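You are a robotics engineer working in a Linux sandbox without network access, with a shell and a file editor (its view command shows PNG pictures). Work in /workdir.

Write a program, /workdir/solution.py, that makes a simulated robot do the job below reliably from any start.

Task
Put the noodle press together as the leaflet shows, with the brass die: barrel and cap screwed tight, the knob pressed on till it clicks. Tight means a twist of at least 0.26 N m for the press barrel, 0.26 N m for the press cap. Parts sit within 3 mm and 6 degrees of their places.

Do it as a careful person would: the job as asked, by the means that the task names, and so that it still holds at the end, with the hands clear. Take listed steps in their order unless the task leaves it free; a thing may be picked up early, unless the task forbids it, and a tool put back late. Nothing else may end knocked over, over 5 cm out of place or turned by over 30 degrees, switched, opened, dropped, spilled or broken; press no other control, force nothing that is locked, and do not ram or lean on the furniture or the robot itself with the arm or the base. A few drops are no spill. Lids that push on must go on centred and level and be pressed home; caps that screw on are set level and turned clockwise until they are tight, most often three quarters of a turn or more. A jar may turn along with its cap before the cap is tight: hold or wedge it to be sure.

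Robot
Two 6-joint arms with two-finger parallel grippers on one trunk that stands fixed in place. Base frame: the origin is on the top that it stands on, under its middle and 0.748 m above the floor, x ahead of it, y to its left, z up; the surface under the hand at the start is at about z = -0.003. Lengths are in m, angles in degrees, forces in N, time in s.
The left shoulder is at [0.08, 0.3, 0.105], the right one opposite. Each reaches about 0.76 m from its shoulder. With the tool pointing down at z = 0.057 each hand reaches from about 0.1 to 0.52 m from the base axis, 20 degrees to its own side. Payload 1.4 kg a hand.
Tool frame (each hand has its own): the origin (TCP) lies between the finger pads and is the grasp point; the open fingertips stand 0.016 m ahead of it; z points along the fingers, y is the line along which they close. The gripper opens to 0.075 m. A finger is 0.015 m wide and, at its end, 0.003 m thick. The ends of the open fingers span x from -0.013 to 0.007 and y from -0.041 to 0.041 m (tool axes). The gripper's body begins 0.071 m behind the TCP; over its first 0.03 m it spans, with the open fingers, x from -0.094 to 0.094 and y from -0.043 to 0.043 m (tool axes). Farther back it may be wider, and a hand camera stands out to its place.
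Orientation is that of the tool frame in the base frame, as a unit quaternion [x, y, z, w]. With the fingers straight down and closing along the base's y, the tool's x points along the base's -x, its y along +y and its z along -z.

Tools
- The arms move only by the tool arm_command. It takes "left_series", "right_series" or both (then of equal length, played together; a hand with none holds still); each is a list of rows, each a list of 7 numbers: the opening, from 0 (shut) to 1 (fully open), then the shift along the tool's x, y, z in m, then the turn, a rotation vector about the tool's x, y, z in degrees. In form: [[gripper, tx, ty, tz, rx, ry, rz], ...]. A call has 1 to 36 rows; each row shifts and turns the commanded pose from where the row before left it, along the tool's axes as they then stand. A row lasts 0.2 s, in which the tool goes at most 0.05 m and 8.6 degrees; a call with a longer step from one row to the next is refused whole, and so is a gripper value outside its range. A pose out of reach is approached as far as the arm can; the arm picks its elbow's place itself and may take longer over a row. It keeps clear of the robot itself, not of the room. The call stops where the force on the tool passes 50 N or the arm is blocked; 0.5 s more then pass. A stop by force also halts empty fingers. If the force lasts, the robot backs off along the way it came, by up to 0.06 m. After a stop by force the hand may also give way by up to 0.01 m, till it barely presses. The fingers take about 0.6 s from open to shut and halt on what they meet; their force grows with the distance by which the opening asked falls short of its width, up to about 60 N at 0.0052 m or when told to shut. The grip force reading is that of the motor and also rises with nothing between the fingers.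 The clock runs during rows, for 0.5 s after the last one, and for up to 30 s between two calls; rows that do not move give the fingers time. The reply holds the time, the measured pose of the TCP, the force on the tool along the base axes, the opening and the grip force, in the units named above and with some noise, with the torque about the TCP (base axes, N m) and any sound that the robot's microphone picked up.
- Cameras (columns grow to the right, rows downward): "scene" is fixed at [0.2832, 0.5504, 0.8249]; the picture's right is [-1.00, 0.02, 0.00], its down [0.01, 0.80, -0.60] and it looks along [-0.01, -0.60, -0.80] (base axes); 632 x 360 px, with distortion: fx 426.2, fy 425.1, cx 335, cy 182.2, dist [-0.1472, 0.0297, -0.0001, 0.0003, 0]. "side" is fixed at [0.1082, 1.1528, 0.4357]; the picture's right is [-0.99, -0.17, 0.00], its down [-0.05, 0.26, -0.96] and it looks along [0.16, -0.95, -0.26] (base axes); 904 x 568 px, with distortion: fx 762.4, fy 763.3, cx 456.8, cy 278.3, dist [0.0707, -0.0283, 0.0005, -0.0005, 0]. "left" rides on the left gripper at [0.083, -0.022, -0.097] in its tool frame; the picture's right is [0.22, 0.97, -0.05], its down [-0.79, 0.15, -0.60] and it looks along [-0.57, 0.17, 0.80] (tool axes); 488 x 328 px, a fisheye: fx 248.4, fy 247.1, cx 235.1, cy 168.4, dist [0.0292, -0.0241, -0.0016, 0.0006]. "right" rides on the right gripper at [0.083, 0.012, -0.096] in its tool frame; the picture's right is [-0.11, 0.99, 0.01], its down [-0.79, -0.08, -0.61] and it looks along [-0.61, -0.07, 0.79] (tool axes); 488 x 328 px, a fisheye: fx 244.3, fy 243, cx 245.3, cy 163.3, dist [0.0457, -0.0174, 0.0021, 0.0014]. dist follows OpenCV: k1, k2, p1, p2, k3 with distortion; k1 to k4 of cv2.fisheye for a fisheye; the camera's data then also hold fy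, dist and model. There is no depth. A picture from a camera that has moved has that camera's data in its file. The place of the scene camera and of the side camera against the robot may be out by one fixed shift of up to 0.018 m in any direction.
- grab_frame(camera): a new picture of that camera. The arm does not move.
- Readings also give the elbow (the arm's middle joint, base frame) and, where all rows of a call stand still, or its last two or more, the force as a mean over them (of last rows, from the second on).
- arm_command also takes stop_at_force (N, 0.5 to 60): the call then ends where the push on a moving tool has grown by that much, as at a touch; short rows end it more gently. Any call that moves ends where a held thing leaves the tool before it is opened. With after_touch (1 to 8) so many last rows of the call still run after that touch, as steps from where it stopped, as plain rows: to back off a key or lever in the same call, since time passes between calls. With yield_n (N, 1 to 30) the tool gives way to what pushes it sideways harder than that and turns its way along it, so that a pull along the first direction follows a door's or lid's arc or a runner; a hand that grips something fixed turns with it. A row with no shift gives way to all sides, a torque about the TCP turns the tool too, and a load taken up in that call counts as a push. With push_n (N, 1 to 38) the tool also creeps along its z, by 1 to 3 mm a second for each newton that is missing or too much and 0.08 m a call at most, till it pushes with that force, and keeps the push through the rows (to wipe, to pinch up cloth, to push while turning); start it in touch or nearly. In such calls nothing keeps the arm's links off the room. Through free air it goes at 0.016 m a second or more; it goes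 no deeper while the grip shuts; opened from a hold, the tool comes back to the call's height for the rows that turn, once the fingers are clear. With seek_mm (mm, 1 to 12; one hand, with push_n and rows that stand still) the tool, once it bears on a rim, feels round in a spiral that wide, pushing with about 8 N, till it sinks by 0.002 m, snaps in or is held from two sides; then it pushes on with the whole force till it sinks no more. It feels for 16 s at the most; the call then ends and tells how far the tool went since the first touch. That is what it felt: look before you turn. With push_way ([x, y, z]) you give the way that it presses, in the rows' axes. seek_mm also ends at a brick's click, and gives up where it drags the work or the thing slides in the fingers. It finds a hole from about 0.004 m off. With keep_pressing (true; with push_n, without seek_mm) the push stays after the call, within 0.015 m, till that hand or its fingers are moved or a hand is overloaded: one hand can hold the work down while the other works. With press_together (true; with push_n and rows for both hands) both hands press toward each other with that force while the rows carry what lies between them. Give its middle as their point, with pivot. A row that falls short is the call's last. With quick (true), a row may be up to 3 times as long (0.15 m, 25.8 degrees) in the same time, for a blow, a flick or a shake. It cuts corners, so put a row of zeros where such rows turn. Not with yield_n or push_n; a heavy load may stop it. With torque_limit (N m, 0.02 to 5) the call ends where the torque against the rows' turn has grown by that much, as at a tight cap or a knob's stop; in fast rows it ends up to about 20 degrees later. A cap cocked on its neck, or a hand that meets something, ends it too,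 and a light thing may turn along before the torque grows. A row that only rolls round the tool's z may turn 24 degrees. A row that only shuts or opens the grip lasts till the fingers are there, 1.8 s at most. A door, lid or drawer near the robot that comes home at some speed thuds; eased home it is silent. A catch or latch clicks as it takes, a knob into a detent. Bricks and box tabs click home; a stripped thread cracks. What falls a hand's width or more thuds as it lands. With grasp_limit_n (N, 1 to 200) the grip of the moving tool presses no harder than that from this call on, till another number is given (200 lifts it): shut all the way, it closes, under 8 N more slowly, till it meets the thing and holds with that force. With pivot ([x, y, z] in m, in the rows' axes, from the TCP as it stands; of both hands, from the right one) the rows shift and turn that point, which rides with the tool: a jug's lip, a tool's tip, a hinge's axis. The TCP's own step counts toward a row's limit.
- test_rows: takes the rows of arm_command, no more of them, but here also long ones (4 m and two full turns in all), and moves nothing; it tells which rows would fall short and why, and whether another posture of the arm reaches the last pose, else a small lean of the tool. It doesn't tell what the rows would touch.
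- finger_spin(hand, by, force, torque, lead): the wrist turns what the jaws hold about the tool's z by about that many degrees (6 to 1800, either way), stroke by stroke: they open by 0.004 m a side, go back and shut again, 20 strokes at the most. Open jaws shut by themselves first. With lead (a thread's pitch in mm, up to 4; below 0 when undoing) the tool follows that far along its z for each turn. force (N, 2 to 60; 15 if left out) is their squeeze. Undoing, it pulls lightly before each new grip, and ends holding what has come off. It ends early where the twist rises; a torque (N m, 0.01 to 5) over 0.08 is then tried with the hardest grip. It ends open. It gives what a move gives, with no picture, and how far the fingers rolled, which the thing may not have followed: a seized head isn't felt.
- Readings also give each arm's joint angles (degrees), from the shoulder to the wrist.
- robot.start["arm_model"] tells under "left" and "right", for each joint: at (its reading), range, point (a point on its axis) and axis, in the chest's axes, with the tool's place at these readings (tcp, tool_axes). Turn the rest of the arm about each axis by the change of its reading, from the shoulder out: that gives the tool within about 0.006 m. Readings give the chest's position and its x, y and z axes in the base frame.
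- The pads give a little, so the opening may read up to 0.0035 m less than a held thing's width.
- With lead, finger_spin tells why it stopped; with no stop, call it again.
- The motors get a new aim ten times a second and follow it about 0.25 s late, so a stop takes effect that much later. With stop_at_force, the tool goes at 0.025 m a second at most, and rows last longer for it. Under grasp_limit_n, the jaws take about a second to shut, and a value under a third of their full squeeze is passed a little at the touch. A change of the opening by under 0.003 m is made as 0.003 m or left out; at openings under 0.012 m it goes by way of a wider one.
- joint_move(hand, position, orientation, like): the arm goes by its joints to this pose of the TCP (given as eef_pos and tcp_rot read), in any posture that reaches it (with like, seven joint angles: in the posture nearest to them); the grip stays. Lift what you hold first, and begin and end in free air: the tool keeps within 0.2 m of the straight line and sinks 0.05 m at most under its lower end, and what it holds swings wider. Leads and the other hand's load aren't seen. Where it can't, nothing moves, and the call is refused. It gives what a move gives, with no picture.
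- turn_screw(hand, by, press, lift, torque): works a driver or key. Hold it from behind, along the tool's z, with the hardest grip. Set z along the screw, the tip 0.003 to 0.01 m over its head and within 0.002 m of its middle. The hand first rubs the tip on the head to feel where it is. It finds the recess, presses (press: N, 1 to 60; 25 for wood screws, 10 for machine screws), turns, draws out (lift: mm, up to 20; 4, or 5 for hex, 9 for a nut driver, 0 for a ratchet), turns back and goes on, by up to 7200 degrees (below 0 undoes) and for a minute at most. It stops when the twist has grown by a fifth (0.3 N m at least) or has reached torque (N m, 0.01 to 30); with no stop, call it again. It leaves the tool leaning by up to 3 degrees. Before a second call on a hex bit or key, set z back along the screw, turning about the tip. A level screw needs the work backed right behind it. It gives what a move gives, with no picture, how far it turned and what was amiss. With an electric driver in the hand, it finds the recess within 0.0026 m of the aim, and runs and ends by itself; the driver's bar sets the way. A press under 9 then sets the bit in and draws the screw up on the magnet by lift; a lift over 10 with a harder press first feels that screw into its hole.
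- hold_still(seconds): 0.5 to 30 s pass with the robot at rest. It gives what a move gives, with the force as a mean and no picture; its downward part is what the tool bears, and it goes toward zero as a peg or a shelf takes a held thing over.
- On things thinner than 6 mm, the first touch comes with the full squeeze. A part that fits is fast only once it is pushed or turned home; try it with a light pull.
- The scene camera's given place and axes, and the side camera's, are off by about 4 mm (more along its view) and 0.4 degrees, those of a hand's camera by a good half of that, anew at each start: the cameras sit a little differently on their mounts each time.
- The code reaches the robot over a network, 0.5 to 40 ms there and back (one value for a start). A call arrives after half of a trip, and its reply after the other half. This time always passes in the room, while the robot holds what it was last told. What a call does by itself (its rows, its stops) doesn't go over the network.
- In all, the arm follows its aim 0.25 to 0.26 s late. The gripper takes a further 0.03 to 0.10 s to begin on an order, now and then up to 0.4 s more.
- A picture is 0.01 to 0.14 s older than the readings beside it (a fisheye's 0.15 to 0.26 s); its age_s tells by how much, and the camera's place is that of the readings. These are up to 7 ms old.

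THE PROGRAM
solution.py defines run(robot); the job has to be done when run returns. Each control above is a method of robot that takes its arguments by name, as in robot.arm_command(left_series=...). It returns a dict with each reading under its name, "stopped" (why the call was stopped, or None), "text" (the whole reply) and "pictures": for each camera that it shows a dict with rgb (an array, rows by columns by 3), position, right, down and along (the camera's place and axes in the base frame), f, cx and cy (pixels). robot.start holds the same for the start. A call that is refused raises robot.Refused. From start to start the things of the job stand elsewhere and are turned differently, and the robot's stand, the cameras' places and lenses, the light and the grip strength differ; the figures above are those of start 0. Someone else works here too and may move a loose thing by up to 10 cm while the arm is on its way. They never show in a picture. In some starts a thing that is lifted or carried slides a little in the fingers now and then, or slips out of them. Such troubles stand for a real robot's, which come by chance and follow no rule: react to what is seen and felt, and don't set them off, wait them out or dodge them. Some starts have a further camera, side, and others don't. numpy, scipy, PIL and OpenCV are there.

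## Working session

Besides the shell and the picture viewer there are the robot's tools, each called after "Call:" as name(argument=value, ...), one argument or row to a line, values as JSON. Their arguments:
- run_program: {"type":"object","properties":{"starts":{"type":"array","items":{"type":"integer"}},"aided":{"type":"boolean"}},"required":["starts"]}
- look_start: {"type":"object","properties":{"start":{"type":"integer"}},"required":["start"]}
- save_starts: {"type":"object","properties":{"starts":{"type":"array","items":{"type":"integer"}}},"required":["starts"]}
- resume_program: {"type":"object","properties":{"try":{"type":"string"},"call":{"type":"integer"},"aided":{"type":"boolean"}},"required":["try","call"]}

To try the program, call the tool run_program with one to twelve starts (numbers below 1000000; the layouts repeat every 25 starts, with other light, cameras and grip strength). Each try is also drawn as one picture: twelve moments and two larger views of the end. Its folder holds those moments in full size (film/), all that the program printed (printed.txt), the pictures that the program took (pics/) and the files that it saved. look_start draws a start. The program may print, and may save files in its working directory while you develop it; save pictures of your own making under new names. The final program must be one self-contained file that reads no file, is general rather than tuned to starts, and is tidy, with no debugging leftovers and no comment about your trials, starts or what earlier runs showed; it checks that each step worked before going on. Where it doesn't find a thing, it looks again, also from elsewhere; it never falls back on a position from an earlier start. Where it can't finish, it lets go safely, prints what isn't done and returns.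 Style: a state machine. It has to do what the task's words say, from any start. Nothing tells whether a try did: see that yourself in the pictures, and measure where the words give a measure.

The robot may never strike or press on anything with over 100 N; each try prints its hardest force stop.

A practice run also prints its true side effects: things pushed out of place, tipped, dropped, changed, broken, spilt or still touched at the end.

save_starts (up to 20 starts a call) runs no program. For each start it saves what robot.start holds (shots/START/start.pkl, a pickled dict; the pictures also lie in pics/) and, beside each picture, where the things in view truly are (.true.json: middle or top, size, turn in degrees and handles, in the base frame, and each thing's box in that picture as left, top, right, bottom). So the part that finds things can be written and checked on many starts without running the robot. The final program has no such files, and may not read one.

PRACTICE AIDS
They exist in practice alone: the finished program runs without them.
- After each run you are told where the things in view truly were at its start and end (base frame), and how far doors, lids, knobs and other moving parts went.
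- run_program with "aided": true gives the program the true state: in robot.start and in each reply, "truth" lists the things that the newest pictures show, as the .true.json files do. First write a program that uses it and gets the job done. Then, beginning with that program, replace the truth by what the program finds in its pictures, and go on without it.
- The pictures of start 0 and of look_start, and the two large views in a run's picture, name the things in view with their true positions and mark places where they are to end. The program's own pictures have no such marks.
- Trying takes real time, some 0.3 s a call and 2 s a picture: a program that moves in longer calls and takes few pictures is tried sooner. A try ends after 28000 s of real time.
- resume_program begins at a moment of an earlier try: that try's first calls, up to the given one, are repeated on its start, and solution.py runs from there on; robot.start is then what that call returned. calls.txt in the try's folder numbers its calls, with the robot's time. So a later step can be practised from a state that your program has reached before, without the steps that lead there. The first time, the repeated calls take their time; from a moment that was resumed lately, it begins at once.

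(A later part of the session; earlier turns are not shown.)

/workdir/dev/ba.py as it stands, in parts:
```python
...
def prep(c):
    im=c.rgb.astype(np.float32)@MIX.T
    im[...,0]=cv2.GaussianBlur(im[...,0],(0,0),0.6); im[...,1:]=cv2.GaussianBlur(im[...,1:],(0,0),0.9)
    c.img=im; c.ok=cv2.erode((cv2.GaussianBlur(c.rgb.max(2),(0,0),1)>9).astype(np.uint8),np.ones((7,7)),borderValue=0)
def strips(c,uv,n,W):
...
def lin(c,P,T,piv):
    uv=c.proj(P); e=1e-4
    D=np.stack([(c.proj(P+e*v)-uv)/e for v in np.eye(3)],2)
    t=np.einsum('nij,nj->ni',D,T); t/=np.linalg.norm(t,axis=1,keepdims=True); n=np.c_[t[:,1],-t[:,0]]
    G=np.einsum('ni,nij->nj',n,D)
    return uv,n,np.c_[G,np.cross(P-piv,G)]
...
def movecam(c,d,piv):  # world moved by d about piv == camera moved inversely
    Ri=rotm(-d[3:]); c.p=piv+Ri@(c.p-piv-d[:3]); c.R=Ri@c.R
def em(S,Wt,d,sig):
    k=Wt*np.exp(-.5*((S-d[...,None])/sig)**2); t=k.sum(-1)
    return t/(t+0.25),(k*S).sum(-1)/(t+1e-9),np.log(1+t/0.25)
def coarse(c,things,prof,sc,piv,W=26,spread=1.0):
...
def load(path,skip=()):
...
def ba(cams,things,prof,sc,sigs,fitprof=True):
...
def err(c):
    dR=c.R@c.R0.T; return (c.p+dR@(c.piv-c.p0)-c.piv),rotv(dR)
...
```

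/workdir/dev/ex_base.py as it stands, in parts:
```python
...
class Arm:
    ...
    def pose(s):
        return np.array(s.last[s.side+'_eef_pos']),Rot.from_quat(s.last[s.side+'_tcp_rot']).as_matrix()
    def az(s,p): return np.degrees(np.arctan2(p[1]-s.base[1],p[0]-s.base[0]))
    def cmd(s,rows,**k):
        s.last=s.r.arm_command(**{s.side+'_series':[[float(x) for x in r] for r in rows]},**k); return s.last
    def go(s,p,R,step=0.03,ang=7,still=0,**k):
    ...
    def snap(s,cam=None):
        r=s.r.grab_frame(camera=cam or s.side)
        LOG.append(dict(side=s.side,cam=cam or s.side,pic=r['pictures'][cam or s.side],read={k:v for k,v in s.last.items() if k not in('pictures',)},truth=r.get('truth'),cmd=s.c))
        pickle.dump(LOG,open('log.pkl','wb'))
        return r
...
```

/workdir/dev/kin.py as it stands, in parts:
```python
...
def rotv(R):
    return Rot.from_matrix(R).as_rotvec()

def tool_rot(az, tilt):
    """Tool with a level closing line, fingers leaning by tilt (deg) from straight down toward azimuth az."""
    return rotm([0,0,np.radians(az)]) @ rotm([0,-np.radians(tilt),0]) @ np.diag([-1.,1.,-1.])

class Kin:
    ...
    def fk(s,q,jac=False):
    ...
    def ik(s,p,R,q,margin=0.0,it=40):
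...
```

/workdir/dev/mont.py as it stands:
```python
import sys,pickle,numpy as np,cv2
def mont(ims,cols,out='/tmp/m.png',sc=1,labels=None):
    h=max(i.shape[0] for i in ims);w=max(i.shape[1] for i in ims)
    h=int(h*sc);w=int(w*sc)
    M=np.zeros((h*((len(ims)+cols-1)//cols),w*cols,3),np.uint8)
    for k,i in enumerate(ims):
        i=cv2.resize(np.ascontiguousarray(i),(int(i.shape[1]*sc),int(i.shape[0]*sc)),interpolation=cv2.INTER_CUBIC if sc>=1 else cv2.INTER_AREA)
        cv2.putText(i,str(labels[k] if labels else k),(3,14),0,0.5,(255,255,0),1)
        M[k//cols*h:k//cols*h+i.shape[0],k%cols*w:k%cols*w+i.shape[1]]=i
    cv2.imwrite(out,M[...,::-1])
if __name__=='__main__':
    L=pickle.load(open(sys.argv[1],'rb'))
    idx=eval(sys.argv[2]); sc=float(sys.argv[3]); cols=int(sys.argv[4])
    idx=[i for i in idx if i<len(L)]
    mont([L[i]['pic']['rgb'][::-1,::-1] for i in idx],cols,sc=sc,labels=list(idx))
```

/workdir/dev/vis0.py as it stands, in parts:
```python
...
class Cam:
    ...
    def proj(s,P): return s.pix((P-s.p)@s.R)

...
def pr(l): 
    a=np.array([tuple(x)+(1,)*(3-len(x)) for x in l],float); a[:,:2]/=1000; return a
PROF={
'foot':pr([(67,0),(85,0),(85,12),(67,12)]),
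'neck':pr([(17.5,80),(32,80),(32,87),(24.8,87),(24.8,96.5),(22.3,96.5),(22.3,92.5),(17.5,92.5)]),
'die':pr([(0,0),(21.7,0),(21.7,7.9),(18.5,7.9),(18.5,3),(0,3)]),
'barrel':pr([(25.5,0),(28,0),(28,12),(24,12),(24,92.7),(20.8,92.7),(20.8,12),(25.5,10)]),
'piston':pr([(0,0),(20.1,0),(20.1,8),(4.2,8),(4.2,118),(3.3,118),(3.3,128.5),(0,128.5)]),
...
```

```bash
cd /workdir/dev; python3 - <<'E'
import re
s=open('vis0.py').read()
a=s.index("PROF={"); b=s.index("NAME=")
s=s[:a]+'''PROF={
'foot':pr([(66.2,0),(85.2,0),(85.2,9.2),(66.2,9.2)]),
'neck':pr([(18.4,76),(33.1,76),(33.1,83.7),(25,83.7),(25,95.5),(22.8,95.5),(22.8,90),(18.4,90)]),
'die':pr([(0,0),(21.7,0),(21.7,7.5),(18.5,7.5),(18.5,3),(0,3)]),
'barrel':pr([(25.5,0),(28.8,0),(28.8,15.7),(23.6,15.7),(23.6,92.4),(20.8,92.4),(20.8,12),(25.5,10)]),
'piston':pr([(0,0),(20.1,0),(20.1,9.3),(4.7,9.3),(4.7,114.6),(3.7,114.6),(3.7,128.2),(0,128.2)]),
'cap':pr([(25,0),(27.9,0),(27.9,12.5),(9.5,12.5),(9.5,20.1),(5.4,20.1),(5.4,10),(25,10)]),
'knob':pr([(0,0),(12.6,0),(12.6,17),(20,18.8,0),(22.1,20.4,0),(22.1,30,0),(20.2,33.1,0),(12.5,37,0),(0,37.7,0)]),
}
'''+s[b:]
open('vis0.py','w').write(s)
E
cat > ba2.py <<'E'
from ba import *
import copy
np.random.seed(0); out={}
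for run in ['006_start3','006_start14','006_start16','006_start36']:
    prof=copy.deepcopy(PROF)
    cams,things,sc=load(f'../runs/{run}/log.pkl')
    for c in cams: coarse(c,things,prof,sc,c.piv,32); coarse(c,things,prof,sc,c.piv,20,.6); coarse(c,things,prof,sc,c.piv,12,.3)
    ba(cams,things,prof,sc,[2,2,1.5,1.5],False)
    cams=[c for c in cams if c.score>0.8]
    ba(cams,things,prof,sc,[1.5,1,1,1,.7,.7,.7])
    print(run,sc,len(cams),np.round([c.score for c in cams],1).min())
    for n,p in prof.items(): print('  ',n,[tuple(float(round(x*1e3,1)) for x in v[:2]) for v in p][1::1])
    out[run]=[dict(side=c.l['side'],read=c.l['read'],err=err(c),H=c.H,cmd=c.l['cmd'],i=c.i,p=c.p,R=c.R) for c in cams],things,sc
pickle.dump(out,open('ba2.pkl','wb'))
E
time python3 ba2.py | sed 's/, /,/g'
cat > em.py <<'E'
import pickle; from kin import *
np.set_printoptions(suppress=True,precision=2,linewidth=170)
D=pickle.load(open('ba2.pkl','rb'))
st=pickle.load(open('../shots/0/start.pkl','rb'))
def feats(K,d,prev):
    q=np.radians(np.array(d['read'][d['side']+'_joint angles'])[[0,1,3,4,5,6]])
    p,R,J,P=K.fk(q,True); A=J[3:].T
    qc,_=K.ik(*d['cmd'],q)
    cm=[(P[1]+P[2])/2,(P[2]+P[3])/2,P[4],P[5],p+R@[-.04,0,-.09]]; ms=[1.4,1.0,.45,.4,.7]
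    tau=np.array([sum(np.cross(cm[k]-P[j],[0,0,-9.8*ms[k]])@A[j] for k in range(max(0,j-1),5)) for j in range(6)])
    M=np.zeros((6,6)); M[:3,:3]=R; M[3:,3:]=R
    return dict(off=(J,.03),mount=(M,np.r_[[.002]*3,[.004]*3]),sag=(J*tau,.003),dirn=(J*np.tanh((qc-q)/.001),.005),gain=(J*q,.01),gs=(J*np.tanh(tau/.1),.005),base=(np.r_[np.eye(3),np.zeros((3,3))],.003))
for run,(L,_,_) in D.items():
  for side in('left','right'):
    K=Kin(st['arm_model'][side],np.array(st['chest position'])); l=[d for d in L if d['side']==side]
    F=[feats(K,d,None) for d in l]; y=np.array([np.r_[d['err']] for d in l])
    W=np.array([np.linalg.inv(np.linalg.inv(d['H']/4+np.eye(6))+np.diag([.0003]*3+[.001]*3)**2) for d in l])
    for use in (['off'],['off','mount'],['off','mount','sag'],['off','mount','sag','dirn'],['off','mount','sag','gain'],['off','mount','sag','gs'],['off','mount','sag','base']):
        A=np.array([np.hstack([f[u][0] for u in use]) for f in F]); sd=np.concatenate([np.ones(F[0][u][0].shape[1])*F[0][u][1] for u in use]); w=np.ones(len(l))
        for it in range(5):
            x=np.linalg.solve(np.einsum('n,nia,nij,njb->ab',w,A,W,A)+np.diag(1/sd**2),np.einsum('n,nia,nij,nj->a',w,A,W,y)); r=y-A@x
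            chi=np.einsum('ni,nij,nj->n',r,W,r); w=1/(1+chi/max(12,2*np.median(chi)))
        print(run[4:],side[0],use[-1],np.median(abs(r),0)*1.48*np.r_[[1e3]*3,[57.3]*3],round(np.median(chi),1),np.r_[np.degrees(x[:6]),x[6:9]*1e3,np.degrees(x[12:])] if use[-1]=='sag' else np.degrees(x[18:]))
E
python3 em.py
```

```text
006_start3 1.0317389360751004 48 1.1
   foot [(85.3,0.0),(85.3,9.1),(66.3,9.1)]
   neck [(33.0,75.7),(33.0,83.0),(24.4,83.0),(24.4,94.5),(22.8,94.5),(22.8,89.8),(18.4,89.8)]
   die [(21.1,0.0),(21.1,5.3),(21.5,5.3),(21.5,0.4),(0.0,0.4)]
   barrel [(28.2,0.0),(28.2,16.7),(22.9,16.7),(22.9,92.0),(20.2,92.0),(20.2,12.0),(25.5,10.0)]
   piston [(20.0,0.0),(20.0,8.6),(4.6,8.6),(4.6,114.0),(3.7,114.0),(3.7,127.2),(0.0,127.2)]
   cap [(27.9,0.0),(27.9,12.2),(9.4,12.2),(9.4,17.3),(1.0,17.3),(1.0,10.0),(25.0,10.0)]
   knob [(11.7,0.0),(11.7,17.0),(19.1,18.0),(21.7,21.0),(21.7,31.7),(19.9,33.2),(11.9,35.2),(0.0,37.7)]
006_start14 1.0120697362539113 48 1.0
   foot [(85.2,0.0),(85.2,9.1),(66.2,9.1)]
   neck [(32.9,75.8),(32.9,83.0),(24.0,83.0),(24.0,94.5),(23.0,94.5),(23.0,89.7),(18.3,89.7)]
   die [(21.3,0.0),(21.3,5.5),(21.5,5.5),(21.5,0.4),(0.0,0.4)]
   barrel [(28.4,0.0),(28.4,16.4),(22.7,16.4),(22.7,92.9),(21.8,92.9),(21.8,12.0),(25.5,10.0)]
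   piston [(19.9,0.0),(19.9,8.8),(4.6,8.8),(4.6,113.2),(3.7,113.2),(3.7,127.0),(0.0,127.0)]
   cap [(27.5,0.0),(27.5,12.4),(9.6,12.4),(9.6,19.5),(4.0,19.5),(4.0,10.0),(25.0,10.0)]
   knob [(11.4,0.0),(11.4,17.0),(18.1,17.5),(21.2,21.6),(21.2,31.5),(19.7,32.9),(12.1,35.9),(0.0,37.7)]
006_start16 1.029950827000447 48 1.0
   foot [(85.3,0.0),(85.3,9.1),(66.3,9.1)]
   neck [(33.0,75.8),(33.0,83.1),(23.9,83.1),(23.9,94.5),(22.9,94.5),(22.9,89.8),(18.5,89.8)]
   die [(21.4,0.0),(21.4,4.9),(21.5,4.9),(21.5,0.3),(0.0,0.3)]
   barrel [(28.4,0.0),(28.4,16.3),(23.0,16.3),(23.0,92.2),(20.9,92.2),(20.9,12.0),(25.5,10.0)]
   piston [(20.0,0.0),(20.0,8.4),(4.6,8.4),(4.6,113.2),(3.8,113.2),(3.8,126.9),(0.0,126.9)]
   cap [(28.0,0.0),(28.0,11.8),(9.1,11.8),(9.1,18.9),(4.8,18.9),(4.8,11.7),(27.6,11.7)]
   knob [(11.5,0.0),(11.5,17.0),(19.0,18.5),(21.3,21.0),(21.3,30.1),(21.2,32.3),(12.4,37.0),(0.0,37.7)]
006_start36 1.0120697362539113 48 1.1
   foot [(85.1,0.0),(85.1,9.1),(66.0,9.1)]
   neck [(32.9,75.4),(32.9,82.9),(24.4,82.9),(24.4,94.3),(22.7,94.3),(22.7,89.5),(18.4,89.5)]
   die [(21.2,0.0),(21.2,5.4),(21.5,5.4),(21.5,0.5),(0.0,0.5)]
   barrel [(28.7,0.0),(28.7,16.0),(23.2,16.0),(23.2,92.0),(21.0,92.0),(21.0,12.0),(25.5,10.0)]
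   piston [(19.9,0.0),(19.9,8.7),(4.6,8.7),(4.6,113.2),(3.8,113.2),(3.8,127.0),(0.0,127.0)]
   cap [(27.8,0.0),(27.8,12.0),(9.3,12.0),(9.3,19.6),(5.1,19.6),(5.1,12.0),(27.8,12.0)]
   knob [(11.7,0.0),(11.7,17.0),(19.4,18.1),(21.7,21.4),(21.7,30.8),(21.3,32.6),(12.5,36.7),(0.0,37.7)]
start3 l off [2.46 1.05 1.74 0.28 0.3  0.26] 43.0 []
start3 l mount [1.24 0.72 1.71 0.29 0.22 0.26] 19.6 []
start3 l sag [1.11 0.8  1.33 0.29 0.28 0.26] 16.2 [-0.09 -1.37  1.64 -2.24 -0.86  1.49  0.98  3.23 -5.38  0.    0.07  0.08  0.15  0.13  0.  ]
start3 l dirn [1.   0.73 1.29 0.26 0.26 0.17] 12.8 [-0.03 -0.01  0.   -0.11 -0.05 -0.13]
start3 l gain [0.64 0.75 0.99 0.26 0.26 0.28] 12.2 [ 0.45  0.49  0.84 -0.81 -0.48 -0.07]
start3 l gs [1.1  0.81 1.34 0.29 0.27 0.28] 17.5 [ 0.   -0.04  0.04 -0.06  0.08  0.01]
start3 l base [0.86 0.87 1.   0.21 0.23 0.27] 13.2 [-0.37  0.14  0.17]
start3 r off [1.47 2.22 0.77 0.3  0.31 0.32] 31.8 []
start3 r mount [1.39 1.34 0.97 0.23 0.32 0.34] 14.2 []
start3 r sag [1.46 0.67 0.59 0.15 0.26 0.32] 12.0 [-0.74 -0.5  -0.44 -0.57 -1.33  3.22  0.7  -0.87 -3.33  0.    0.06  0.19  0.52  0.12  0.  ]
start3 r dirn [1.42 0.94 0.68 0.12 0.25 0.1 ] 10.0 [ 0.03 -0.02 -0.07 -0.06 -0.08 -0.21]
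start3 r gain [0.86 0.86 0.65 0.13 0.23 0.29] 9.4 [ 0.24 -0.31 -0.6  -0.33 -0.38 -0.07]
start3 r gs [1.41 0.72 0.58 0.17 0.28 0.32] 12.7 [ 0.   -0.01 -0.01 -0.02 -0.08  0.  ]
start3 r base [0.63 0.87 0.39 0.12 0.37 0.31] 10.0 [-0.02 -0.15 -0.16]
start14 l off [1.2  1.52 1.7  0.3  0.33 0.37] 40.3 []
start14 l mount [1.01 0.79 1.74 0.23 0.21 0.4 ] 16.9 []
start14 l sag [0.74 0.9  1.41 0.22 0.22 0.41] 13.6 [-1.03  0.9  -0.91  0.49 -1.09 -0.1  -1.83  2.66 -3.55  0.   -0.03  0.28  0.06 -0.03  0.  ]
start14 l dirn [0.44 0.62 0.81 0.25 0.29 0.19] 8.1 [-0.03 -0.15  0.03 -0.15 -0.07 -0.19]
start14 l gain [0.71 0.97 1.46 0.25 0.2  0.21] 11.3 [ 0.23 -0.15  0.16 -0.36  0.42 -0.33]
start14 l gs [0.76 0.91 1.41 0.2  0.2  0.42] 14.3 [ 0.    0.02 -0.02  0.01 -0.19  0.03]
start14 l base [1.03 0.95 1.47 0.24 0.29 0.38] 15.0 [0.33 0.2  0.22]
start14 r off [2.67 3.88 2.2  0.19 1.05 0.3 ] 57.0 []
start14 r mount [2.56 2.71 1.66 0.31 0.8  0.33] 37.8 []
start14 r sag [1.82 3.21 1.1  0.27 0.42 0.35] 30.0 [ 1.01 -2.29  0.5  -2.31  0.3   1.21 -0.8  -4.62  0.98  0.    0.16  0.19  0.    0.16  0.  ]
start14 r dirn [1.6  3.34 0.86 0.23 0.5  0.14] 25.6 [-0.02 -0.12 -0.06  0.01 -0.09 -0.17]
start14 r gain [1.13 1.28 1.21 0.14 0.6  0.44] 21.7 [ 0.86 -0.12  0.76  0.29 -0.23  0.24]
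start14 r gs [1.78 3.2  1.14 0.27 0.43 0.35] 29.7 [ 0.   -0.06  0.01 -0.06 -0.06  0.01]
start14 r base [1.14 0.56 0.72 0.16 0.51 0.29] 13.3 [-0.58  0.01 -0.18]
start16 l off [1.6  1.47 1.24 0.34 0.26 0.32] 43.1 []
start16 l mount [0.98 0.54 0.78 0.25 0.27 0.33] 12.5 []
start16 l sag [0.77 0.67 0.57 0.19 0.19 0.33] 11.6 [-0.68  1.02 -0.11  0.23 -1.03 -2.45 -2.12  3.78 -4.54  0.   -0.06  0.08  0.19  0.02  0.  ]
start16 l dirn [0.66 0.56 0.63 0.18 0.16 0.25] 9.0 [-0.   -0.    0.03 -0.06 -0.04 -0.11]
start16 l gain [0.78 0.6  0.54 0.2  0.15 0.24] 8.7 [-0.23  0.04  0.29 -0.23 -0.03 -0.33]
start16 l gs [0.85 0.65 0.56 0.2  0.19 0.32] 11.8 [ 0.    0.03  0.    0.   -0.16  0.02]
start16 l base [0.81 0.65 0.79 0.25 0.22 0.32] 11.7 [0.25 0.08 0.09]
start16 r off [1.25 3.71 1.79 0.13 0.55 0.43] 55.6 []
start16 r mount [1.83 0.75 1.1  0.26 0.6  0.43] 28.4 []
start16 r sag [0.67 0.71 0.82 0.14 0.42 0.43] 18.4 [ 0.17 -1.55 -0.61 -1.27  0.04  1.9  -3.76 -3.37 -0.24  0.    0.12  0.35  0.01  0.18  0.  ]
start16 r dirn [0.72 1.   0.83 0.1  0.36 0.18] 11.9 [-0.08 -0.06  0.01 -0.08 -0.13 -0.21]
start16 r gain [0.79 0.97 0.86 0.13 0.45 0.38] 16.8 [ 0.3  -0.18  0.14 -0.32 -0.45 -0.05]
start16 r gs [0.73 0.75 0.79 0.14 0.4  0.42] 18.4 [ 0.   -0.04 -0.02 -0.03  0.1   0.01]
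start16 r base [0.61 0.65 0.63 0.18 0.31 0.38] 12.5 [-0.38  0.05 -0.07]
start36 l off [4.75 4.14 2.14 0.31 0.43 0.36] 132.3 []
start36 l mount [1.14 0.79 1.58 0.16 0.16 0.42] 19.0 []
start36 l sag [1.03 0.8  0.93 0.17 0.22 0.41] 20.5 [ 0.31 -1.42  0.79 -1.64  0.2   2.11  4.67  0.11 -9.54  0.    0.09  0.14  0.16  0.3   0.  ]
start36 l dirn [0.86 1.05 0.89 0.16 0.21 0.17] 12.9 [ 0.01  0.    0.03 -0.08 -0.15 -0.24]
start36 l gain [0.96 0.72 0.59 0.15 0.19 0.3 ] 10.6 [ 1.32  0.34  0.34 -1.01 -0.51  0.11]
start36 l gs [0.92 0.85 0.87 0.17 0.2  0.37] 17.1 [ 0.   -0.04  0.   -0.03  0.34  0.02]
start36 l base [1.   0.65 0.72 0.16 0.25 0.43] 14.4 [-0.42  0.18  0.13]
start36 r off [2.4  2.05 1.53 0.15 0.71 0.36] 42.3 []
start36 r mount [1.9  1.24 0.92 0.32 0.49 0.33] 22.5 []
start36 r sag [1.48 1.25 0.56 0.17 0.37 0.35] 18.0 [ 0.22 -1.14 -0.56 -1.21  0.28  2.79  1.72  0.61 -4.56  0.    0.11  0.27  0.36  0.12  0.  ]
start36 r dirn [1.13 1.15 0.63 0.13 0.41 0.18] 11.9 [-0.05 -0.04 -0.07 -0.07 -0.15 -0.16]
start36 r gain [0.61 0.84 0.59 0.13 0.34 0.26] 11.1 [ 0.67 -0.21 -0.14 -0.46 -0.3   0.07]
start36 r gs [1.47 1.25 0.56 0.17 0.36 0.34] 18.1 [ 0.   -0.03 -0.02 -0.03  0.03  0.01]
start36 r base [0.92 0.84 0.71 0.2  0.34 0.33] 14.0 [-0.17 -0.19  0.02]
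real	1m7.482s
user	2m11.032s
sys	0m1.041s
```

```bash
cd /workdir/dev && cat > ex1.py <<'E'
def run(robot):
    L=Arm(robot,'left'); Rr=Arm(robot,'right')
    L.go([0.33,0.3,0.21],tool_rot(0,25)); Rr.go([0.33,-0.3,0.21],tool_rot(0,25))
    Rr.go([0.33,-0.36,0.22],tool_rot(-15,45))
    for g in (1,0.75,0.55,0.3,0.12,0,1):
        Rr.g=g; r=Rr.cmd([[g,0,0,0,0,0,0]]*3); Rr.snap(); print(g,r['right_finger_gap'],r['right_grip_force'],r['time_s'])
    L.go([0.31,0.08,0.21],tool_rot(-20,25))
    Rr.go([0.27,-0.08,0.22],tool_rot(70,45)); Rr.snap(); L.snap('right')
    L.g=0; L.cmd([[0,0,0,0,0,0,0]]*3)
    Rr.go([0.285,0.01,0.22],tool_rot(70,50)); Rr.snap(); L.snap('right')
    Rr.go([0.294,0.035,0.215],tool_rot(70,50)); Rr.snap(); L.snap('right')
E
cat kin.py ex_base.py ex1.py > ../solution.py
```

```text
(no output)
```

Call:
run_program(
  starts=[0],
  aided=true,
)

```text
start 0: the program ran to its end; ended at 22 s after 28 calls; force stops 0; side effects: none; picture: runs/007_start0/film.png
truly, at the start (base frame, m): press stand middle [0.387, 0.027, 0.044], turned -3.0 degrees; brass die middle [0.268, 0.261, 0.005], turned -5.0 degrees; press piston middle [0.384, -0.203, 0.064], turned 63.0 degrees; press barrel middle [0.404, 0.291, 0.046], turned -70.0 degrees; press cap middle [0.218, -0.188, 0.011], turned 75.0 degrees; wooden knob middle [0.287, -0.322, 0.02], turned 139.0 degrees; blue tray middle [0.361, 0.317, 0.003], turned -95.0 degrees; blue tray middle [0.327, -0.284, 0.003], turned -92.0 degrees; star die middle [0.294, 0.363, 0.005], turned 175.0 degrees; noodle press leaflet middle [0.64, 0.081, 0.13], turned -96.0 degrees
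truly, at the end (base frame, m): press stand middle [0.387, 0.027, 0.044], turned -3.0 degrees; brass die middle [0.268, 0.261, 0.005], turned -5.0 degrees; press piston middle [0.384, -0.203, 0.064], turned 63.0 degrees; press barrel middle [0.404, 0.291, 0.046], turned -70.0 degrees; press cap middle [0.218, -0.188, 0.011], turned 75.0 degrees; wooden knob middle [0.287, -0.322, 0.02], turned 139.0 degrees; blue tray middle [0.361, 0.317, 0.003], turned -95.0 degrees; noodle press leaflet middle [0.64, 0.081, 0.13], turned -96.0 degrees; star die middle [0.294, 0.363, 0.005], turned 175.0 degrees; blue tray middle [0.327, -0.284, 0.003], turned -92.0 degrees
left t 1.4 n 4 err mm [-3.7 -0.1 -0.9] deg [-0.4  1.1  0.4] F [0.2, -1.1, 2.2] 
right t 2.7 n 4 err mm [-3.9  1.  -1.2] deg [ 0.3  1.2 -0.3] F [1.6, 0.1, 2.2] 
right t 4.0 n 4 err mm [-5.9  1.3 -3.2] deg [0.3 1.8 0.7] F [1.7, 1.0, 2.3] 
1 0.0749 0.1 5.1
0.75 0.0562 0.0 6.4
0.55 0.041 0.2 7.8
0.3 0.023 0.1 9.1
0.12 0.0101 0.0 10.4
0 0.0 45.9 11.9
1 0.0745 0.0 13.4
left t 15.6 n 8 err mm [-2.5 -0.3  0. ] deg [-0.4  0.4 -0.9] F [-1.8, 2.1, -3.7] 
right t 18.7 n 13 err mm [-0.6 -1.7 -1.4] deg [-0.3  0.4 -1.2] F [-2.6, -1.5, -2.1] 
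right t 21.7 n 4 err mm [-4.2 -3.1 -1.2] deg [-0.8  0.8  0.8] F [-1.4, -3.2, -2.8] 
right t 22.5 n 1 err mm [-4.1 -4.  -0.8] deg [-0.6  0.6  0.7] F [-1.5, -2.8, -2.4]
```

```bash
cd /workdir/dev && python3 mont.py ../runs/007_start0/log.pkl "[0,3,7,11]" 1.8 2
```

```text
(no output)
```

View /tmp/m.png

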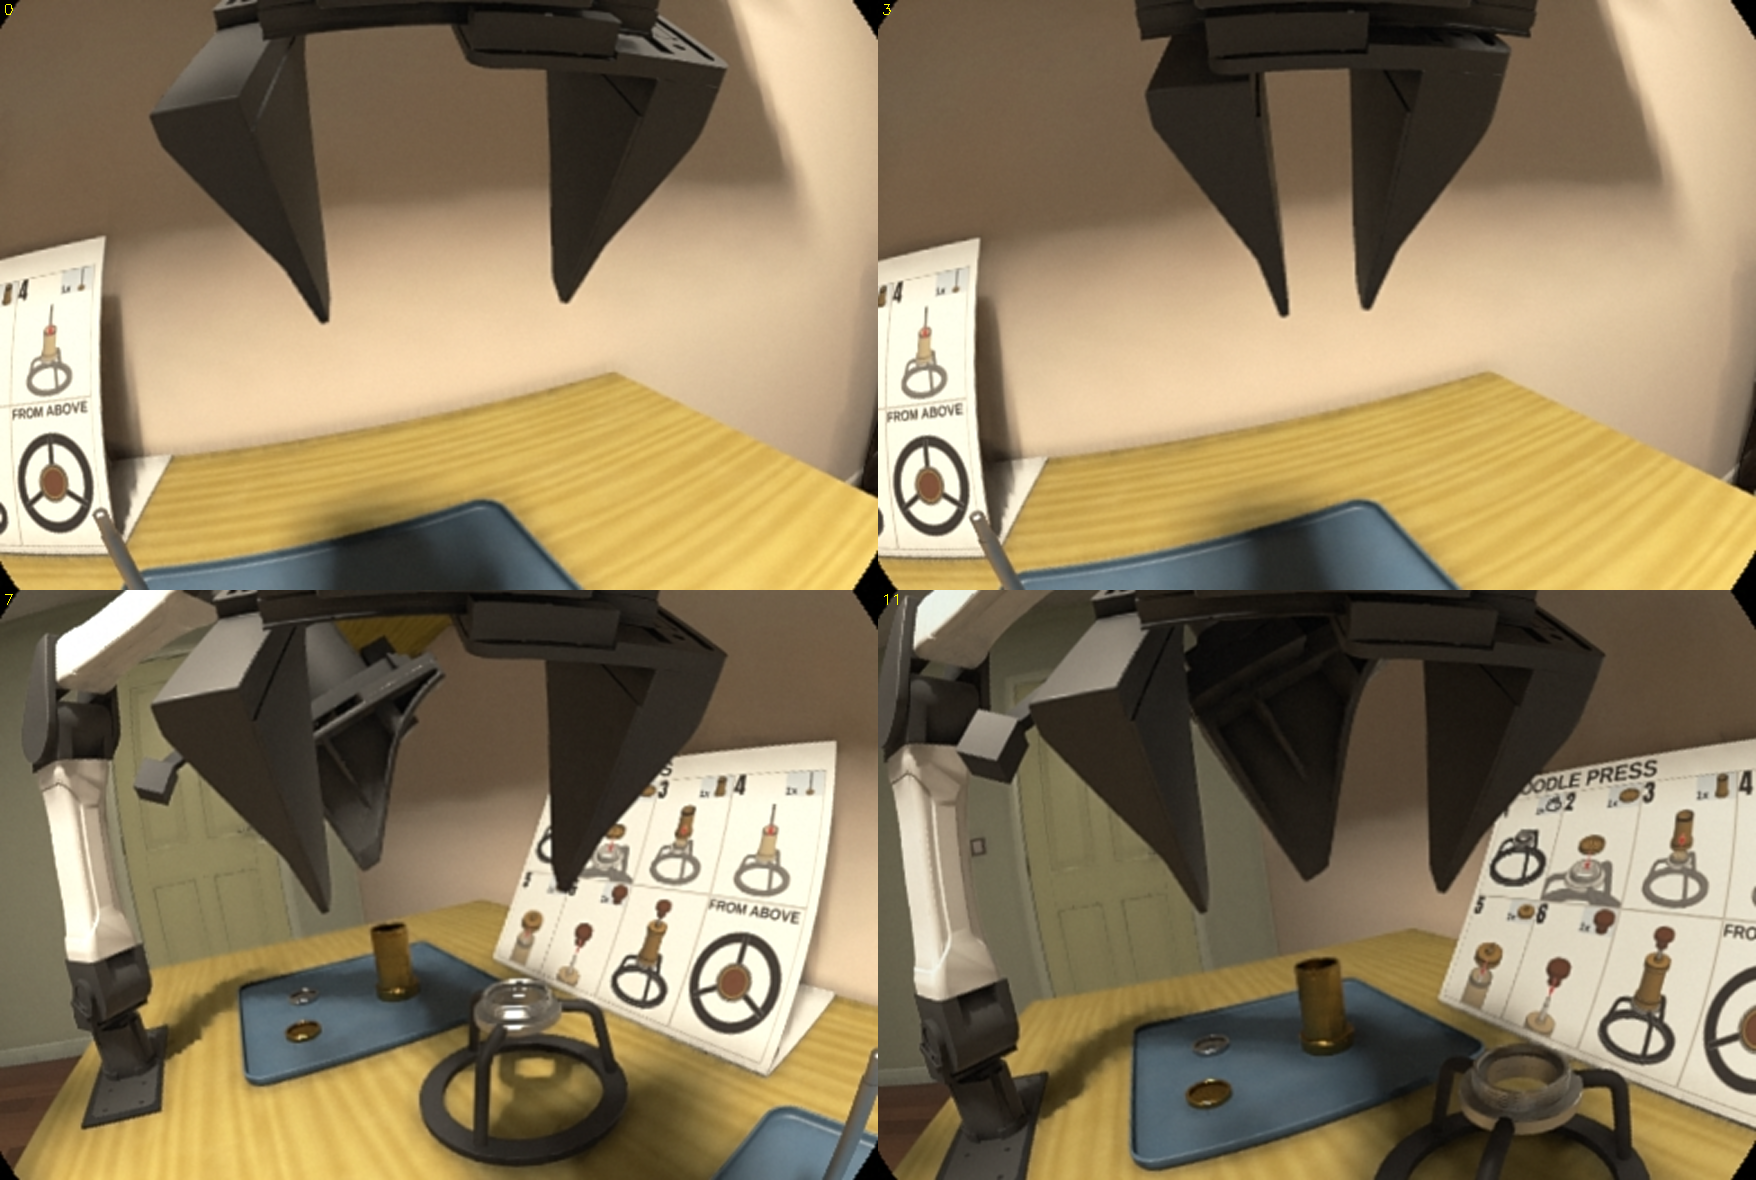

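```bash
cd /workdir/dev && cat > fing.py <<'E'
from ba import *
from scipy.optimize import least_squares
L=pickle.load(open('../runs/007_start0/log.pkl','rb'))
def toolcam(pic,rd,side):
    c=Cam(pic); prep(c); R=Rot.from_quat(rd[side+'_tcp_rot']).as_matrix(); c.p=R.T@(c.p-rd[side+'_eef_pos']); c.R=R.T@c.R; c.g=rd[side+'_finger_gap']/2; c.p0,c.R0=c.p.copy(),c.R.copy(); c.piv=c.p.copy(); return c
C=[toolcam(l['pic'],l['read'],'right') for l in L[:7]]
obs={'A':[(328,321),(565,303),(409,316),(488,310)],'Ao':[(320,321),(572,298),(402,315),(494,307)],'B':[(285,270),(608,243),(384,262),(525,252)],'C':[(160,143),(698,140),(275,123),(612,140)],'D':[(151,117),(716,100),(268,95),(627,100)],'Af':[(330,308),(553,285),(411,303),(478,292)],'E':[(254,125),(648,115),(378,117),(530,113)]}
for k,o in obs.items():
    def f(v):
        return np.concatenate([c.proj((v+[0,c.g,0])*[1,s,1])-(np.array([487,327])-(np.array(u)+.5)/1.8+.5) for (c,s),u in zip([(C[0],1),(C[0],-1),(C[3],1),(C[3],-1)],o)])
    r=least_squares(f,[0,0,0.]); print(k,r.x*1e3,np.abs(r.fun).max().round(1))
# side outline of the left finger from picture 11, cut with its plane y=0
c=Cam(L[11]['pic']); rd=L[12]['read']; R=Rot.from_quat(rd['left_tcp_rot']).as_matrix(); p=np.array(rd['left_eef_pos'])
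for u in [(1308,880),(1328,868),(1335,830),(1345,760),(1360,700),(1290,855),(1250,790),(1205,720)]:
    t=np.array([487,327])-(np.array(u)-[878,590]+.5)/1.8+.5
    print(u,least_squares(lambda v:c.proj(p+R@[v[0],0,v[1]])-t,[0,0.]).x*1e3)
E
python3 fing.py
```

```text
A [ 2.82  1.21 17.56] 0.6
Ao [ 2.91  3.34 16.2 ] 1.1
B [  5.26   7.19 -11.59] 1.8
C [ -3.63  28.74 -46.17] 9.3
D [ -0.76  27.44 -56.78] 5.6
Af [-5.84  0.39 20.51] 1.9
E [  3.32   4.45 -52.7 ] 3.3
(1308, 880) [6.7  1.14]
(1328, 868) [-2.85  0.93]
(1335, 830) [-13.12 -11.25]
(1345, 760) [-31.5 -34.8]
(1360, 700) [-50.85 -55.03]
(1290, 855) [  7.98 -11.4 ]
(1250, 790) [  8.93 -42.9 ]
(1205, 720) [ 10.76 -79.36]
```

```bash
cd /workdir/dev && cat > fing2.py <<'E'
from ba import *
exec(open('fing.py').read().split("obs=")[0])
groups=[C[:5]]
for s in range(1,40):
    st=pickle.load(open(f'../shots/{s}/start.pkl','rb'))
    for side in('left','right'): groups.append([toolcam(st['pictures'][side],st,side)]); groups[-1][0].nm=(s,side)
V=np.array([(-40,0.3,-24),(-7,0.3,17),(3,1,17),(3,3.3,17),(5,7.2,-11.5),(0,25,-40)])/1000.; V0=V.copy()
SEG=[(0,1,14),(2,3,2),(3,4,10),(4,5,14)]
def fm(c):
    P=[];T=[];M=[]
    for sg in(1,-1):
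        W=(V+[0,c.g,0])*[1,sg,1]
        for a,b,n in SEG:
            for u in (np.arange(n)+1)/(n+1): P.append(W[a]*(1-u)+W[b]*u); T.append(W[b]-W[a]); M.append((a,b,u,sg))
    return np.array(P),np.array(T),M
sd=np.r_[[.0025]*3,[.003]*3]
for G in groups:
    c=G[0]; P,T,M=fm(c); uv,n,J=lin(c,P,T,c.piv); S,Wt=strips(c,uv,n,16); X=np.random.randn(100,6)*sd
    for sig in [3,2,2,1.5,1,1]:
        w,m,l=em(S,Wt,X@J.T,sig); w=w/sig**2
        X=np.linalg.solve(np.einsum('mn,ni,nj->mij',w,J,J)+np.diag(1/sd**2),((w*m)@J)[...,None])[...,0]
    x=X[l.sum(1).argmax()]
    for c in G: movecam(c,x,c.piv); c.x=x.copy()
for sig in [2,1.5,1,1,1,.7,.7,.7]:
    N=len(groups)*6+V.size; H=np.zeros((N,N)); b=np.zeros(N); res=[]
    for gi,G in enumerate(groups):
        for c in G:
            P,T,M=fm(c); uv,n,J=lin(c,P,T,c.piv); S,Wt=strips(c,uv,n,4); w,m,l=em(S,Wt,np.zeros(len(P)),sig); c.sc=l.mean(); res.append(m[w>.5])
            A=np.zeros((len(P),N)); A[:,gi*6:gi*6+6]=J; o=len(groups)*6
            for i,(a,bb,u,sg) in enumerate(M): A[i,o+3*a:o+3*a+3]+=(1-u)*J[i,:3]*[1,sg,1]; A[i,o+3*bb:o+3*bb+3]+=u*J[i,:3]*[1,sg,1]
            H+=A.T@(A*w[:,None]); b+=A.T@(w*m)
    p=np.r_[np.tile(sd,len(groups)),[.001]*V.size]; cur=np.r_[np.concatenate([G[0].x for G in groups]),(V-V0).ravel()]
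    x=np.linalg.solve(H+np.diag(1/p**2),b-cur/p**2); V+=x[o:].reshape(-1,3)
    for gi,G in enumerate(groups):
        for c in G: movecam(c,x[gi*6:gi*6+6],c.piv); c.x+=x[gi*6:gi*6+6]
print(V*1e3, np.concatenate(res).std())
X=np.array([np.r_[G[0].R.T@(G[0].p-G[0].p0),G[0].x[3:]] for G in groups]); print(X.mean(0)*1e3,X.std(0)*1e3,np.abs(X).max(0)*1e3, np.sort([G[0].sc for G in groups])[:6])
for G in groups[1:]:
    if G[0].nm[0] in(3,14,16,36): print(G[0].nm,(G[0].p-G[0].p0)*1e3)
E
python3 fing2.py
```

```text
[[-41.02   1.66 -23.04]
 [ -6.23  -0.03  16.3 ]
 [  3.99   0.66  17.59]
 [  5.38   2.98  16.65]
 [  5.76   7.71 -11.42]
 [  5.62  20.56 -41.9 ]] 0.21793157453072315
[-0.18  0.63  0.7   1.12  0.08 -0.38] [1.67 1.34 2.79 1.31 0.62 0.74] [4.75 4.61 7.67 3.52 1.76 1.83] [1.15 1.2  1.24 1.26 1.27 1.28]
(3, 'left') [-1.1   2.81  0.06]
(3, 'right') [-1.36  0.34  0.67]
(14, 'left') [-1.81  2.12  1.14]
(14, 'right') [-3.12 -2.6   5.27]
(16, 'left') [-1.94  3.03 -0.78]
(16, 'right') [-5.36 -2.71  5.13]
(36, 'left') [ 3.17  0.7  -5.22]
(36, 'right') [0.02 1.67 0.39]
```

```bash
cd /workdir/dev && cat > stiff.py <<'E'
import pickle; from kin import *
np.set_printoptions(suppress=True,precision=2,linewidth=170)
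for s in (3,14,16,36):
  st=pickle.load(open(f'../shots/{s}/start.pkl','rb')); L=pickle.load(open(f'../runs/006_start{s}/log.pkl','rb'))
  for side in('left','right'):
    K=Kin(st['arm_model'][side],np.array(st['chest position'])); D=[];T=[];E=[];mv=[];qp=K.q0
    for l in L:
        if l['side']!=side: continue
        rd=l['read']; q=np.radians(np.array(rd[side+'_joint angles'])[[0,1,3,4,5,6]])
        p,R,J,_=K.fk(q,True); E.append(p-rd[side+'_eef_pos'])
        qc,_=K.ik(*l['cmd'],q); D.append(qc-q); T.append(-J.T@np.r_[rd[side+'_force'],rd[side+'_moment']]); mv.append(q-qp); qp=q
    D=np.array(D);T=np.array(T)
    fit=[np.polyfit(D[:,j],T[:,j],1) for j in range(6)]
    print(s,side[0],'kp',np.array([f[0] for f in fit]).round(0),'b',np.degrees([-f[1]/f[0] for f in fit]),'corr',np.array([np.corrcoef(D[:,j],T[:,j])[0,1] for j in range(6)]),'dq',np.degrees(D.std(0)),'fk',np.std(E,0)*1e3)
print(np.c_[np.degrees(mv),np.degrees(D),T][:14])
E
python3 stiff.py
```

```text
3 l kp [ -9. -41.  35. -31.  -5.   6.] b [ 0.29  0.11 -0.34  0.33 -0.3  -0.18] corr [-0.12 -0.51  0.23 -0.38 -0.28  0.5 ] dq [0.24 0.38 0.55 0.72 0.45 0.61] fk [0.2  0.18 0.21]
3 r kp [  5. -20.  -7.  -4.   1.   5.] b [ 0.18 -1.44 -8.07 -9.03  3.67  0.4 ] corr [ 0.07 -0.23 -0.05 -0.03  0.04  0.57] dq [0.26 0.29 0.41 0.37 0.47 0.71] fk [0.24 0.16 0.22]
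14 l kp [ -1. -83.  91. -54.   2.   8.] b [ 0.26 -0.21  0.25 -0.02 -0.05 -0.21] corr [-0.01 -0.76  0.4  -0.48  0.19  0.5 ] dq [0.18 0.32 0.41 0.65 0.59 0.55] fk [0.22 0.22 0.24]
14 r kp [  9. -54.  93. -22.   1.   6.] b [ 0.7  -0.3   0.21 -0.86  0.18  0.59] corr [ 0.11 -0.62  0.53 -0.26  0.08  0.56] dq [0.2  0.35 0.44 0.63 0.43 0.62] fk [0.15 0.24 0.25]
16 l kp [ 27. -38.  60. -47.   0.   6.] b [-0.01 -0.16  0.13 -0.06  3.11 -0.09] corr [ 0.45 -0.43  0.34 -0.41  0.04  0.58] dq [0.25 0.35 0.47 0.55 0.59 0.65] fk [0.22 0.21 0.26]
16 r kp [  9. -37.  87. -31.   0.   7.] b [ 0.31 -0.39  0.39 -0.74  2.83  0.18] corr [ 0.12 -0.45  0.48 -0.34  0.03  0.62] dq [0.26 0.35 0.41 0.6  0.48 0.64] fk [0.2 0.2 0.2]
36 l kp [  5. -78. 140. -38.  -3.   4.] b [ 0.07 -0.21  0.14  0.21  0.03 -0.27] corr [ 0.08 -0.78  0.65 -0.45 -0.25  0.53] dq [0.2  0.25 0.33 0.56 0.48 0.79] fk [0.21 0.15 0.23]
36 r kp [ -2. -66.  35. -17.   1.   7.] b [-0.73 -0.15  1.4  -2.13  2.84  0.47] corr [-0.02 -0.47  0.15 -0.15  0.08  0.5 ] dq [0.15 0.23 0.34 0.5  0.59 0.57] fk [0.19 0.22 0.25]
[[ 51.45 -13.22   9.93 -23.21  -2.57  -6.65   0.04   0.37  -0.72   0.23  -0.33  -0.69  -0.07  -0.94  -1.85  -1.22  -0.    -0.08]
 [-11.8  -18.2    4.6   15.9   18.8   37.6    0.18   0.45  -0.68   0.84   0.75   0.87   0.1   -0.69  -1.21  -0.56   0.03   0.07]
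 [-12.2   16.6   -3.    -6.5  -12.6  -22.7    0.31   0.55  -0.2   -0.59  -0.31  -0.22  -0.11  -0.87  -1.96  -1.33   0.05  -0.06]
 [ 32.6    1.4   -4.9   -7.7    8.6   11.2   -0.25  -0.02   0.44  -1.03   0.43   0.43  -0.01  -0.49  -1.51  -1.21   0.05   0.09]
 [ -9.7    5.2  -10.2    8.6  -16.8  -31.4    0.07   0.48  -0.3    0.49  -0.26  -0.32   0.04  -1.07  -2.05  -1.42  -0.09  -0.09]
 [-48.9  -15.8   28.3   -2.5  -32.   -55.2    0.08  -0.03   0.29   0.25  -0.33  -0.32  -0.14  -0.08  -0.39  -0.3   -0.06  -0.08]
 [  7.9    1.9  -17.    11.6   10.3   12.6    0.     0.26  -0.04   0.21   0.68   0.59  -0.42  -0.45  -1.64  -1.23   0.06  -0.13]
 [ 22.8  -11.8   20.8  -14.8   33.    68.    -0.01   0.47   0.21  -0.31   0.62   0.83   0.12   0.35   0.46   0.13  -0.06   0.06]
 [ -3.7   15.1  -16.5   15.3   -4.3   -5.3   -0.06   0.16  -0.12   0.45  -0.43  -0.51  -0.22  -0.62  -1.72  -1.07   0.05  -0.01]
 [ 22.1   12.7  -18.9   -8.3   -7.1  -19.9    0.18   0.77  -0.64  -0.49  -0.28  -0.29  -0.12  -1.    -2.15  -1.73  -0.01  -0.12]
 [-16.   -16.1   26.5   -6.3   18.8   44.     0.32  -0.29   0.12   0.56   0.88   0.87   0.09   0.31   1.28   1.02  -0.04  -0.07]
 [-21.2    8.3  -14.6   15.3  -34.6  -93.3    0.23   0.12  -0.03   0.23  -0.49  -0.39  -0.16  -0.73  -1.26  -0.7   -0.01  -0.18]
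 [ 15.6   -3.5    7.9  -10.1   24.8   74.4    0.21   0.29  -0.24   0.6    0.87   0.97   0.1   -0.52  -1.5   -1.02  -0.02   0.07]
 [  9.8    1.8    1.3  -13.7  -29.8  -53.4    0.05   0.42  -0.4   -0.06  -0.55  -0.38  -0.27  -0.74  -1.86  -1.34  -0.    -0.21]]
```

```bash
cd /workdir/dev && cat > ex1.py <<'E'
def run(robot):
    np.set_printoptions(suppress=True,precision=2,linewidth=170)
    L=Arm(robot,'left'); K=L.K
    def jq(): return K.ik(*L.pose(),np.radians(np.array(L.last['left_joint angles'])[[0,1,3,4,5,6]]))[0]
    def to(p,R,n=1,**k):
        p0,R0=L.c; L.cmd([[L.g,*(R0.T@(p-p0)),*np.degrees(rotv(R0.T@R))]]+[[L.g,0,0,0,0,0,0]]*n,**k); L.c=p,R
    L.go([0.33,0.3,0.21],tool_rot(0,25))
    P=np.array([0.27,0.1,0.05]); R=tool_rot(L.az(P),25); L.g=0.1
    L.go(P+[0,0,.1],R); L.go(P,R,still=2)
    qc=K.ik(P,R,K.q0)[0]; q0=jq(); print(np.degrees(qc-q0))
    for d in [.3,.6,.9,1.2,1.5,1.6,1.7,1.8,1.5,1.2,.9,.6,.3,0,0]:
        to(*K.fk(qc+np.radians(d))); print(d,np.degrees(jq()-qc))
    L.go(P-[0,0,.022],R,still=2)
    for z in list(np.arange(0.026,-0.006,-0.002))+[-0.004,-0.004,0.0,0.004,0.008,0.012,0.016,0.02,0.024,0.03]:
        p=np.r_[P[:2],z]; to(p,R,2); print(round(z*1e3),(L.pose()[0]-[*P[:2],0])*1e3,L.last['left_force'],L.last['left_moment'],np.degrees(K.ik(p,R,qc)[0]-jq()),L.last['stopped'] or '')
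    print(K.fk(jq(),True)[2][:3])
E
cat kin.py ex_base.py ex1.py > ../solution.py
```

```text
(no output)
```

Call:
run_program(
  starts=[0],
)

```text
start 0: the program ran to its end; ended at 49 s after 45 calls; force stops 0; side effects: none; picture: runs/008_start0/film.png
truly, at the start (base frame, m): press stand middle [0.387, 0.027, 0.044], turned -3.0 degrees; brass die middle [0.268, 0.261, 0.005], turned -5.0 degrees; press piston middle [0.384, -0.203, 0.064], turned 63.0 degrees; press barrel middle [0.404, 0.291, 0.046], turned -70.0 degrees; press cap middle [0.218, -0.188, 0.011], turned 75.0 degrees; wooden knob middle [0.287, -0.322, 0.02], turned 139.0 degrees; blue tray middle [0.361, 0.317, 0.003], turned -95.0 degrees; blue tray middle [0.327, -0.284, 0.003], turned -92.0 degrees; star die middle [0.294, 0.363, 0.005], turned 175.0 degrees; noodle press leaflet middle [0.64, 0.081, 0.13], turned -96.0 degrees
truly, at the end (base frame, m): press stand middle [0.387, 0.027, 0.044], turned -3.0 degrees; brass die middle [0.268, 0.261, 0.005], turned -5.0 degrees; press piston middle [0.384, -0.203, 0.064], turned 63.0 degrees; press barrel middle [0.404, 0.291, 0.046], turned -70.0 degrees; press cap middle [0.218, -0.188, 0.011], turned 75.0 degrees; wooden knob middle [0.287, -0.322, 0.02], turned 139.0 degrees; blue tray middle [0.327, -0.284, 0.003], turned -92.0 degrees; blue tray middle [0.361, 0.317, 0.003], turned -95.0 degrees; star die middle [0.294, 0.363, 0.005], turned 175.0 degrees; noodle press leaflet middle [0.64, 0.081, 0.13], turned -96.0 degrees
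 [-0.4, 0.2, 1.6] [0.05, -0.01, 0.09] [-0.04 -0.11  0.22 -0.5  -0.77 -0.48] 
22 [ 0.1  2.2 22.6] [-0.2, 0.7, 2.1] [0.07, 0.01, 0.04] [-0.04  0.08  0.18 -0.64 -0.77 -0.48] 
20 [ 0.1  2.3 21.3] [0.2, 0.0, 2.2] [0.08, 0.01, 0.04] [-0.02  0.17  0.27 -0.83 -0.76 -0.47] 
18 [ 0.   2.1 19.1] [-0.3, -0.6, 2.8] [0.07, 0.03, 0.01] [-0.07  0.13  0.26 -0.79 -0.76 -0.41] 
16 [ 0.4  2.2 17.2] [-0.2, -1.2, 0.7] [0.09, 0.05, 0.05] [ 0.01  0.11  0.31 -0.8  -0.75 -0.44] 
14 [ 0.   2.1 15.7] [-0.5, 0.1, 2.4] [0.1, 0.02, 0.07] [-0.07  0.22  0.34 -0.94 -0.78 -0.51] 
12 [ 0.6  1.9 13. ] [-1.0, -0.6, 2.4] [0.1, 0.02, 0.02] [-0.01  0.01  0.36 -0.75 -0.76 -0.46] 
10 [ 0.3  2.  11.7] [-0.1, -0.1, 3.2] [0.06, 0.0, 0.06] [-0.01  0.08  0.5  -1.07 -0.71 -0.47] 
8 [-0.1  1.9 11. ] [-3.3, 2.9, 15.7] [0.05, -0.06, 0.04] [-0.06  0.21  0.75 -1.56 -0.67 -0.42] 
6 [ 0.1  2.4 10.8] [-3.1, 2.3, 19.1] [0.14, 0.0, 0.06] [ 0.02  0.57  0.85 -1.91 -0.7  -0.44] 
4 [-0.9  3.1  8.4] [-4.8, 4.3, 24.3] [0.09, -0.03, 0.06] [-0.    0.51  0.92 -2.29 -0.7  -0.51] 
2 [-0.8  3.2  7.7] [-7.0, 6.1, 28.8] [0.08, -0.03, 0.06] [ 0.03  0.69  1.09 -2.64 -0.68 -0.48] 
0 [-2.   3.9  6.5] [-8.7, 9.1, 36.6] [0.1, -0.09, 0.06] [-0.09  0.98  1.07 -3.07 -0.77 -0.47] 
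-2 [-3.   4.3  5.4] [-10.3, 8.1, 38.5] [0.02, -0.06, 0.07] [-0.12  1.18  1.18 -3.59 -0.7  -0.51] 
-4 [-2.9  4.7  5. ] [-10.8, 9.8, 44.5] [0.08, -0.06, 0.05] [-0.11  1.39  1.4  -4.08 -0.81 -0.52] 
-4 [-2.9  4.7  5. ] [-10.3, 10.1, 45.3] [0.09, -0.04, 0.06] [-0.11  1.39  1.4  -4.08 -0.81 -0.52] 
-4 [-2.9  4.7  5. ] [-11.4, 9.3, 45.1] [0.09, -0.08, 0.04] [-0.11  1.39  1.4  -4.08 -0.81 -0.52] 
0 [-1.9  3.8  6.4] [-7.8, 7.3, 35.6] [0.1, -0.02, 0.06] [-0.08  0.95  1.08 -3.03 -0.79 -0.57] 
4 [-0.8  2.8  8.4] [-6.5, 4.5, 22.9] [0.11, -0.03, 0.05] [-0.07  0.54  0.86 -2.14 -0.73 -0.41] 
8 [ 0.   2.  11.2] [-5.9, 4.8, 12.1] [0.03, -0.09, 0.07] [-0.09  0.4   0.57 -1.36 -0.76 -0.42] 
12 [ 0.   1.6 12. ] [-3.0, 2.3, -0.4] [0.09, -0.01, 0.01] [-0.08 -0.03  0.13 -0.45 -0.66 -0.44] 
16 [ 1.6 -0.2 15. ] [0.2, -0.6, -3.4] [-0.04, -0.09, 0.03] [-0.14 -0.39  0.1   0.31 -0.7  -0.45] 
20 [ 1.6 -0.8 19. ] [0.9, 0.8, -3.1] [0.0, -0.1, 0.04] [-0.24 -0.48  0.18  0.32 -0.74 -0.53] 
24 [ 2.1 -0.1 22.7] [0.2, 0.3, -2.6] [-0.01, -0.08, 0.03] [-0.08 -0.39 -0.01  0.53 -0.73 -0.48] 
30 [ 1.9 -0.7 29.1] [1.8, -0.5, -3.1] [-0.08, -0.1, 0.01] [-0.14 -0.35  0.04  0.5  -0.62 -0.41] 
[[-0.2  -0.05 -0.25 -0.17  0.11 -0.03]
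 [-0.21  0.05  0.23  0.16  0.12 -0.03]
 [-0.   -0.27 -0.29 -0.06  0.   -0.  ]]
```

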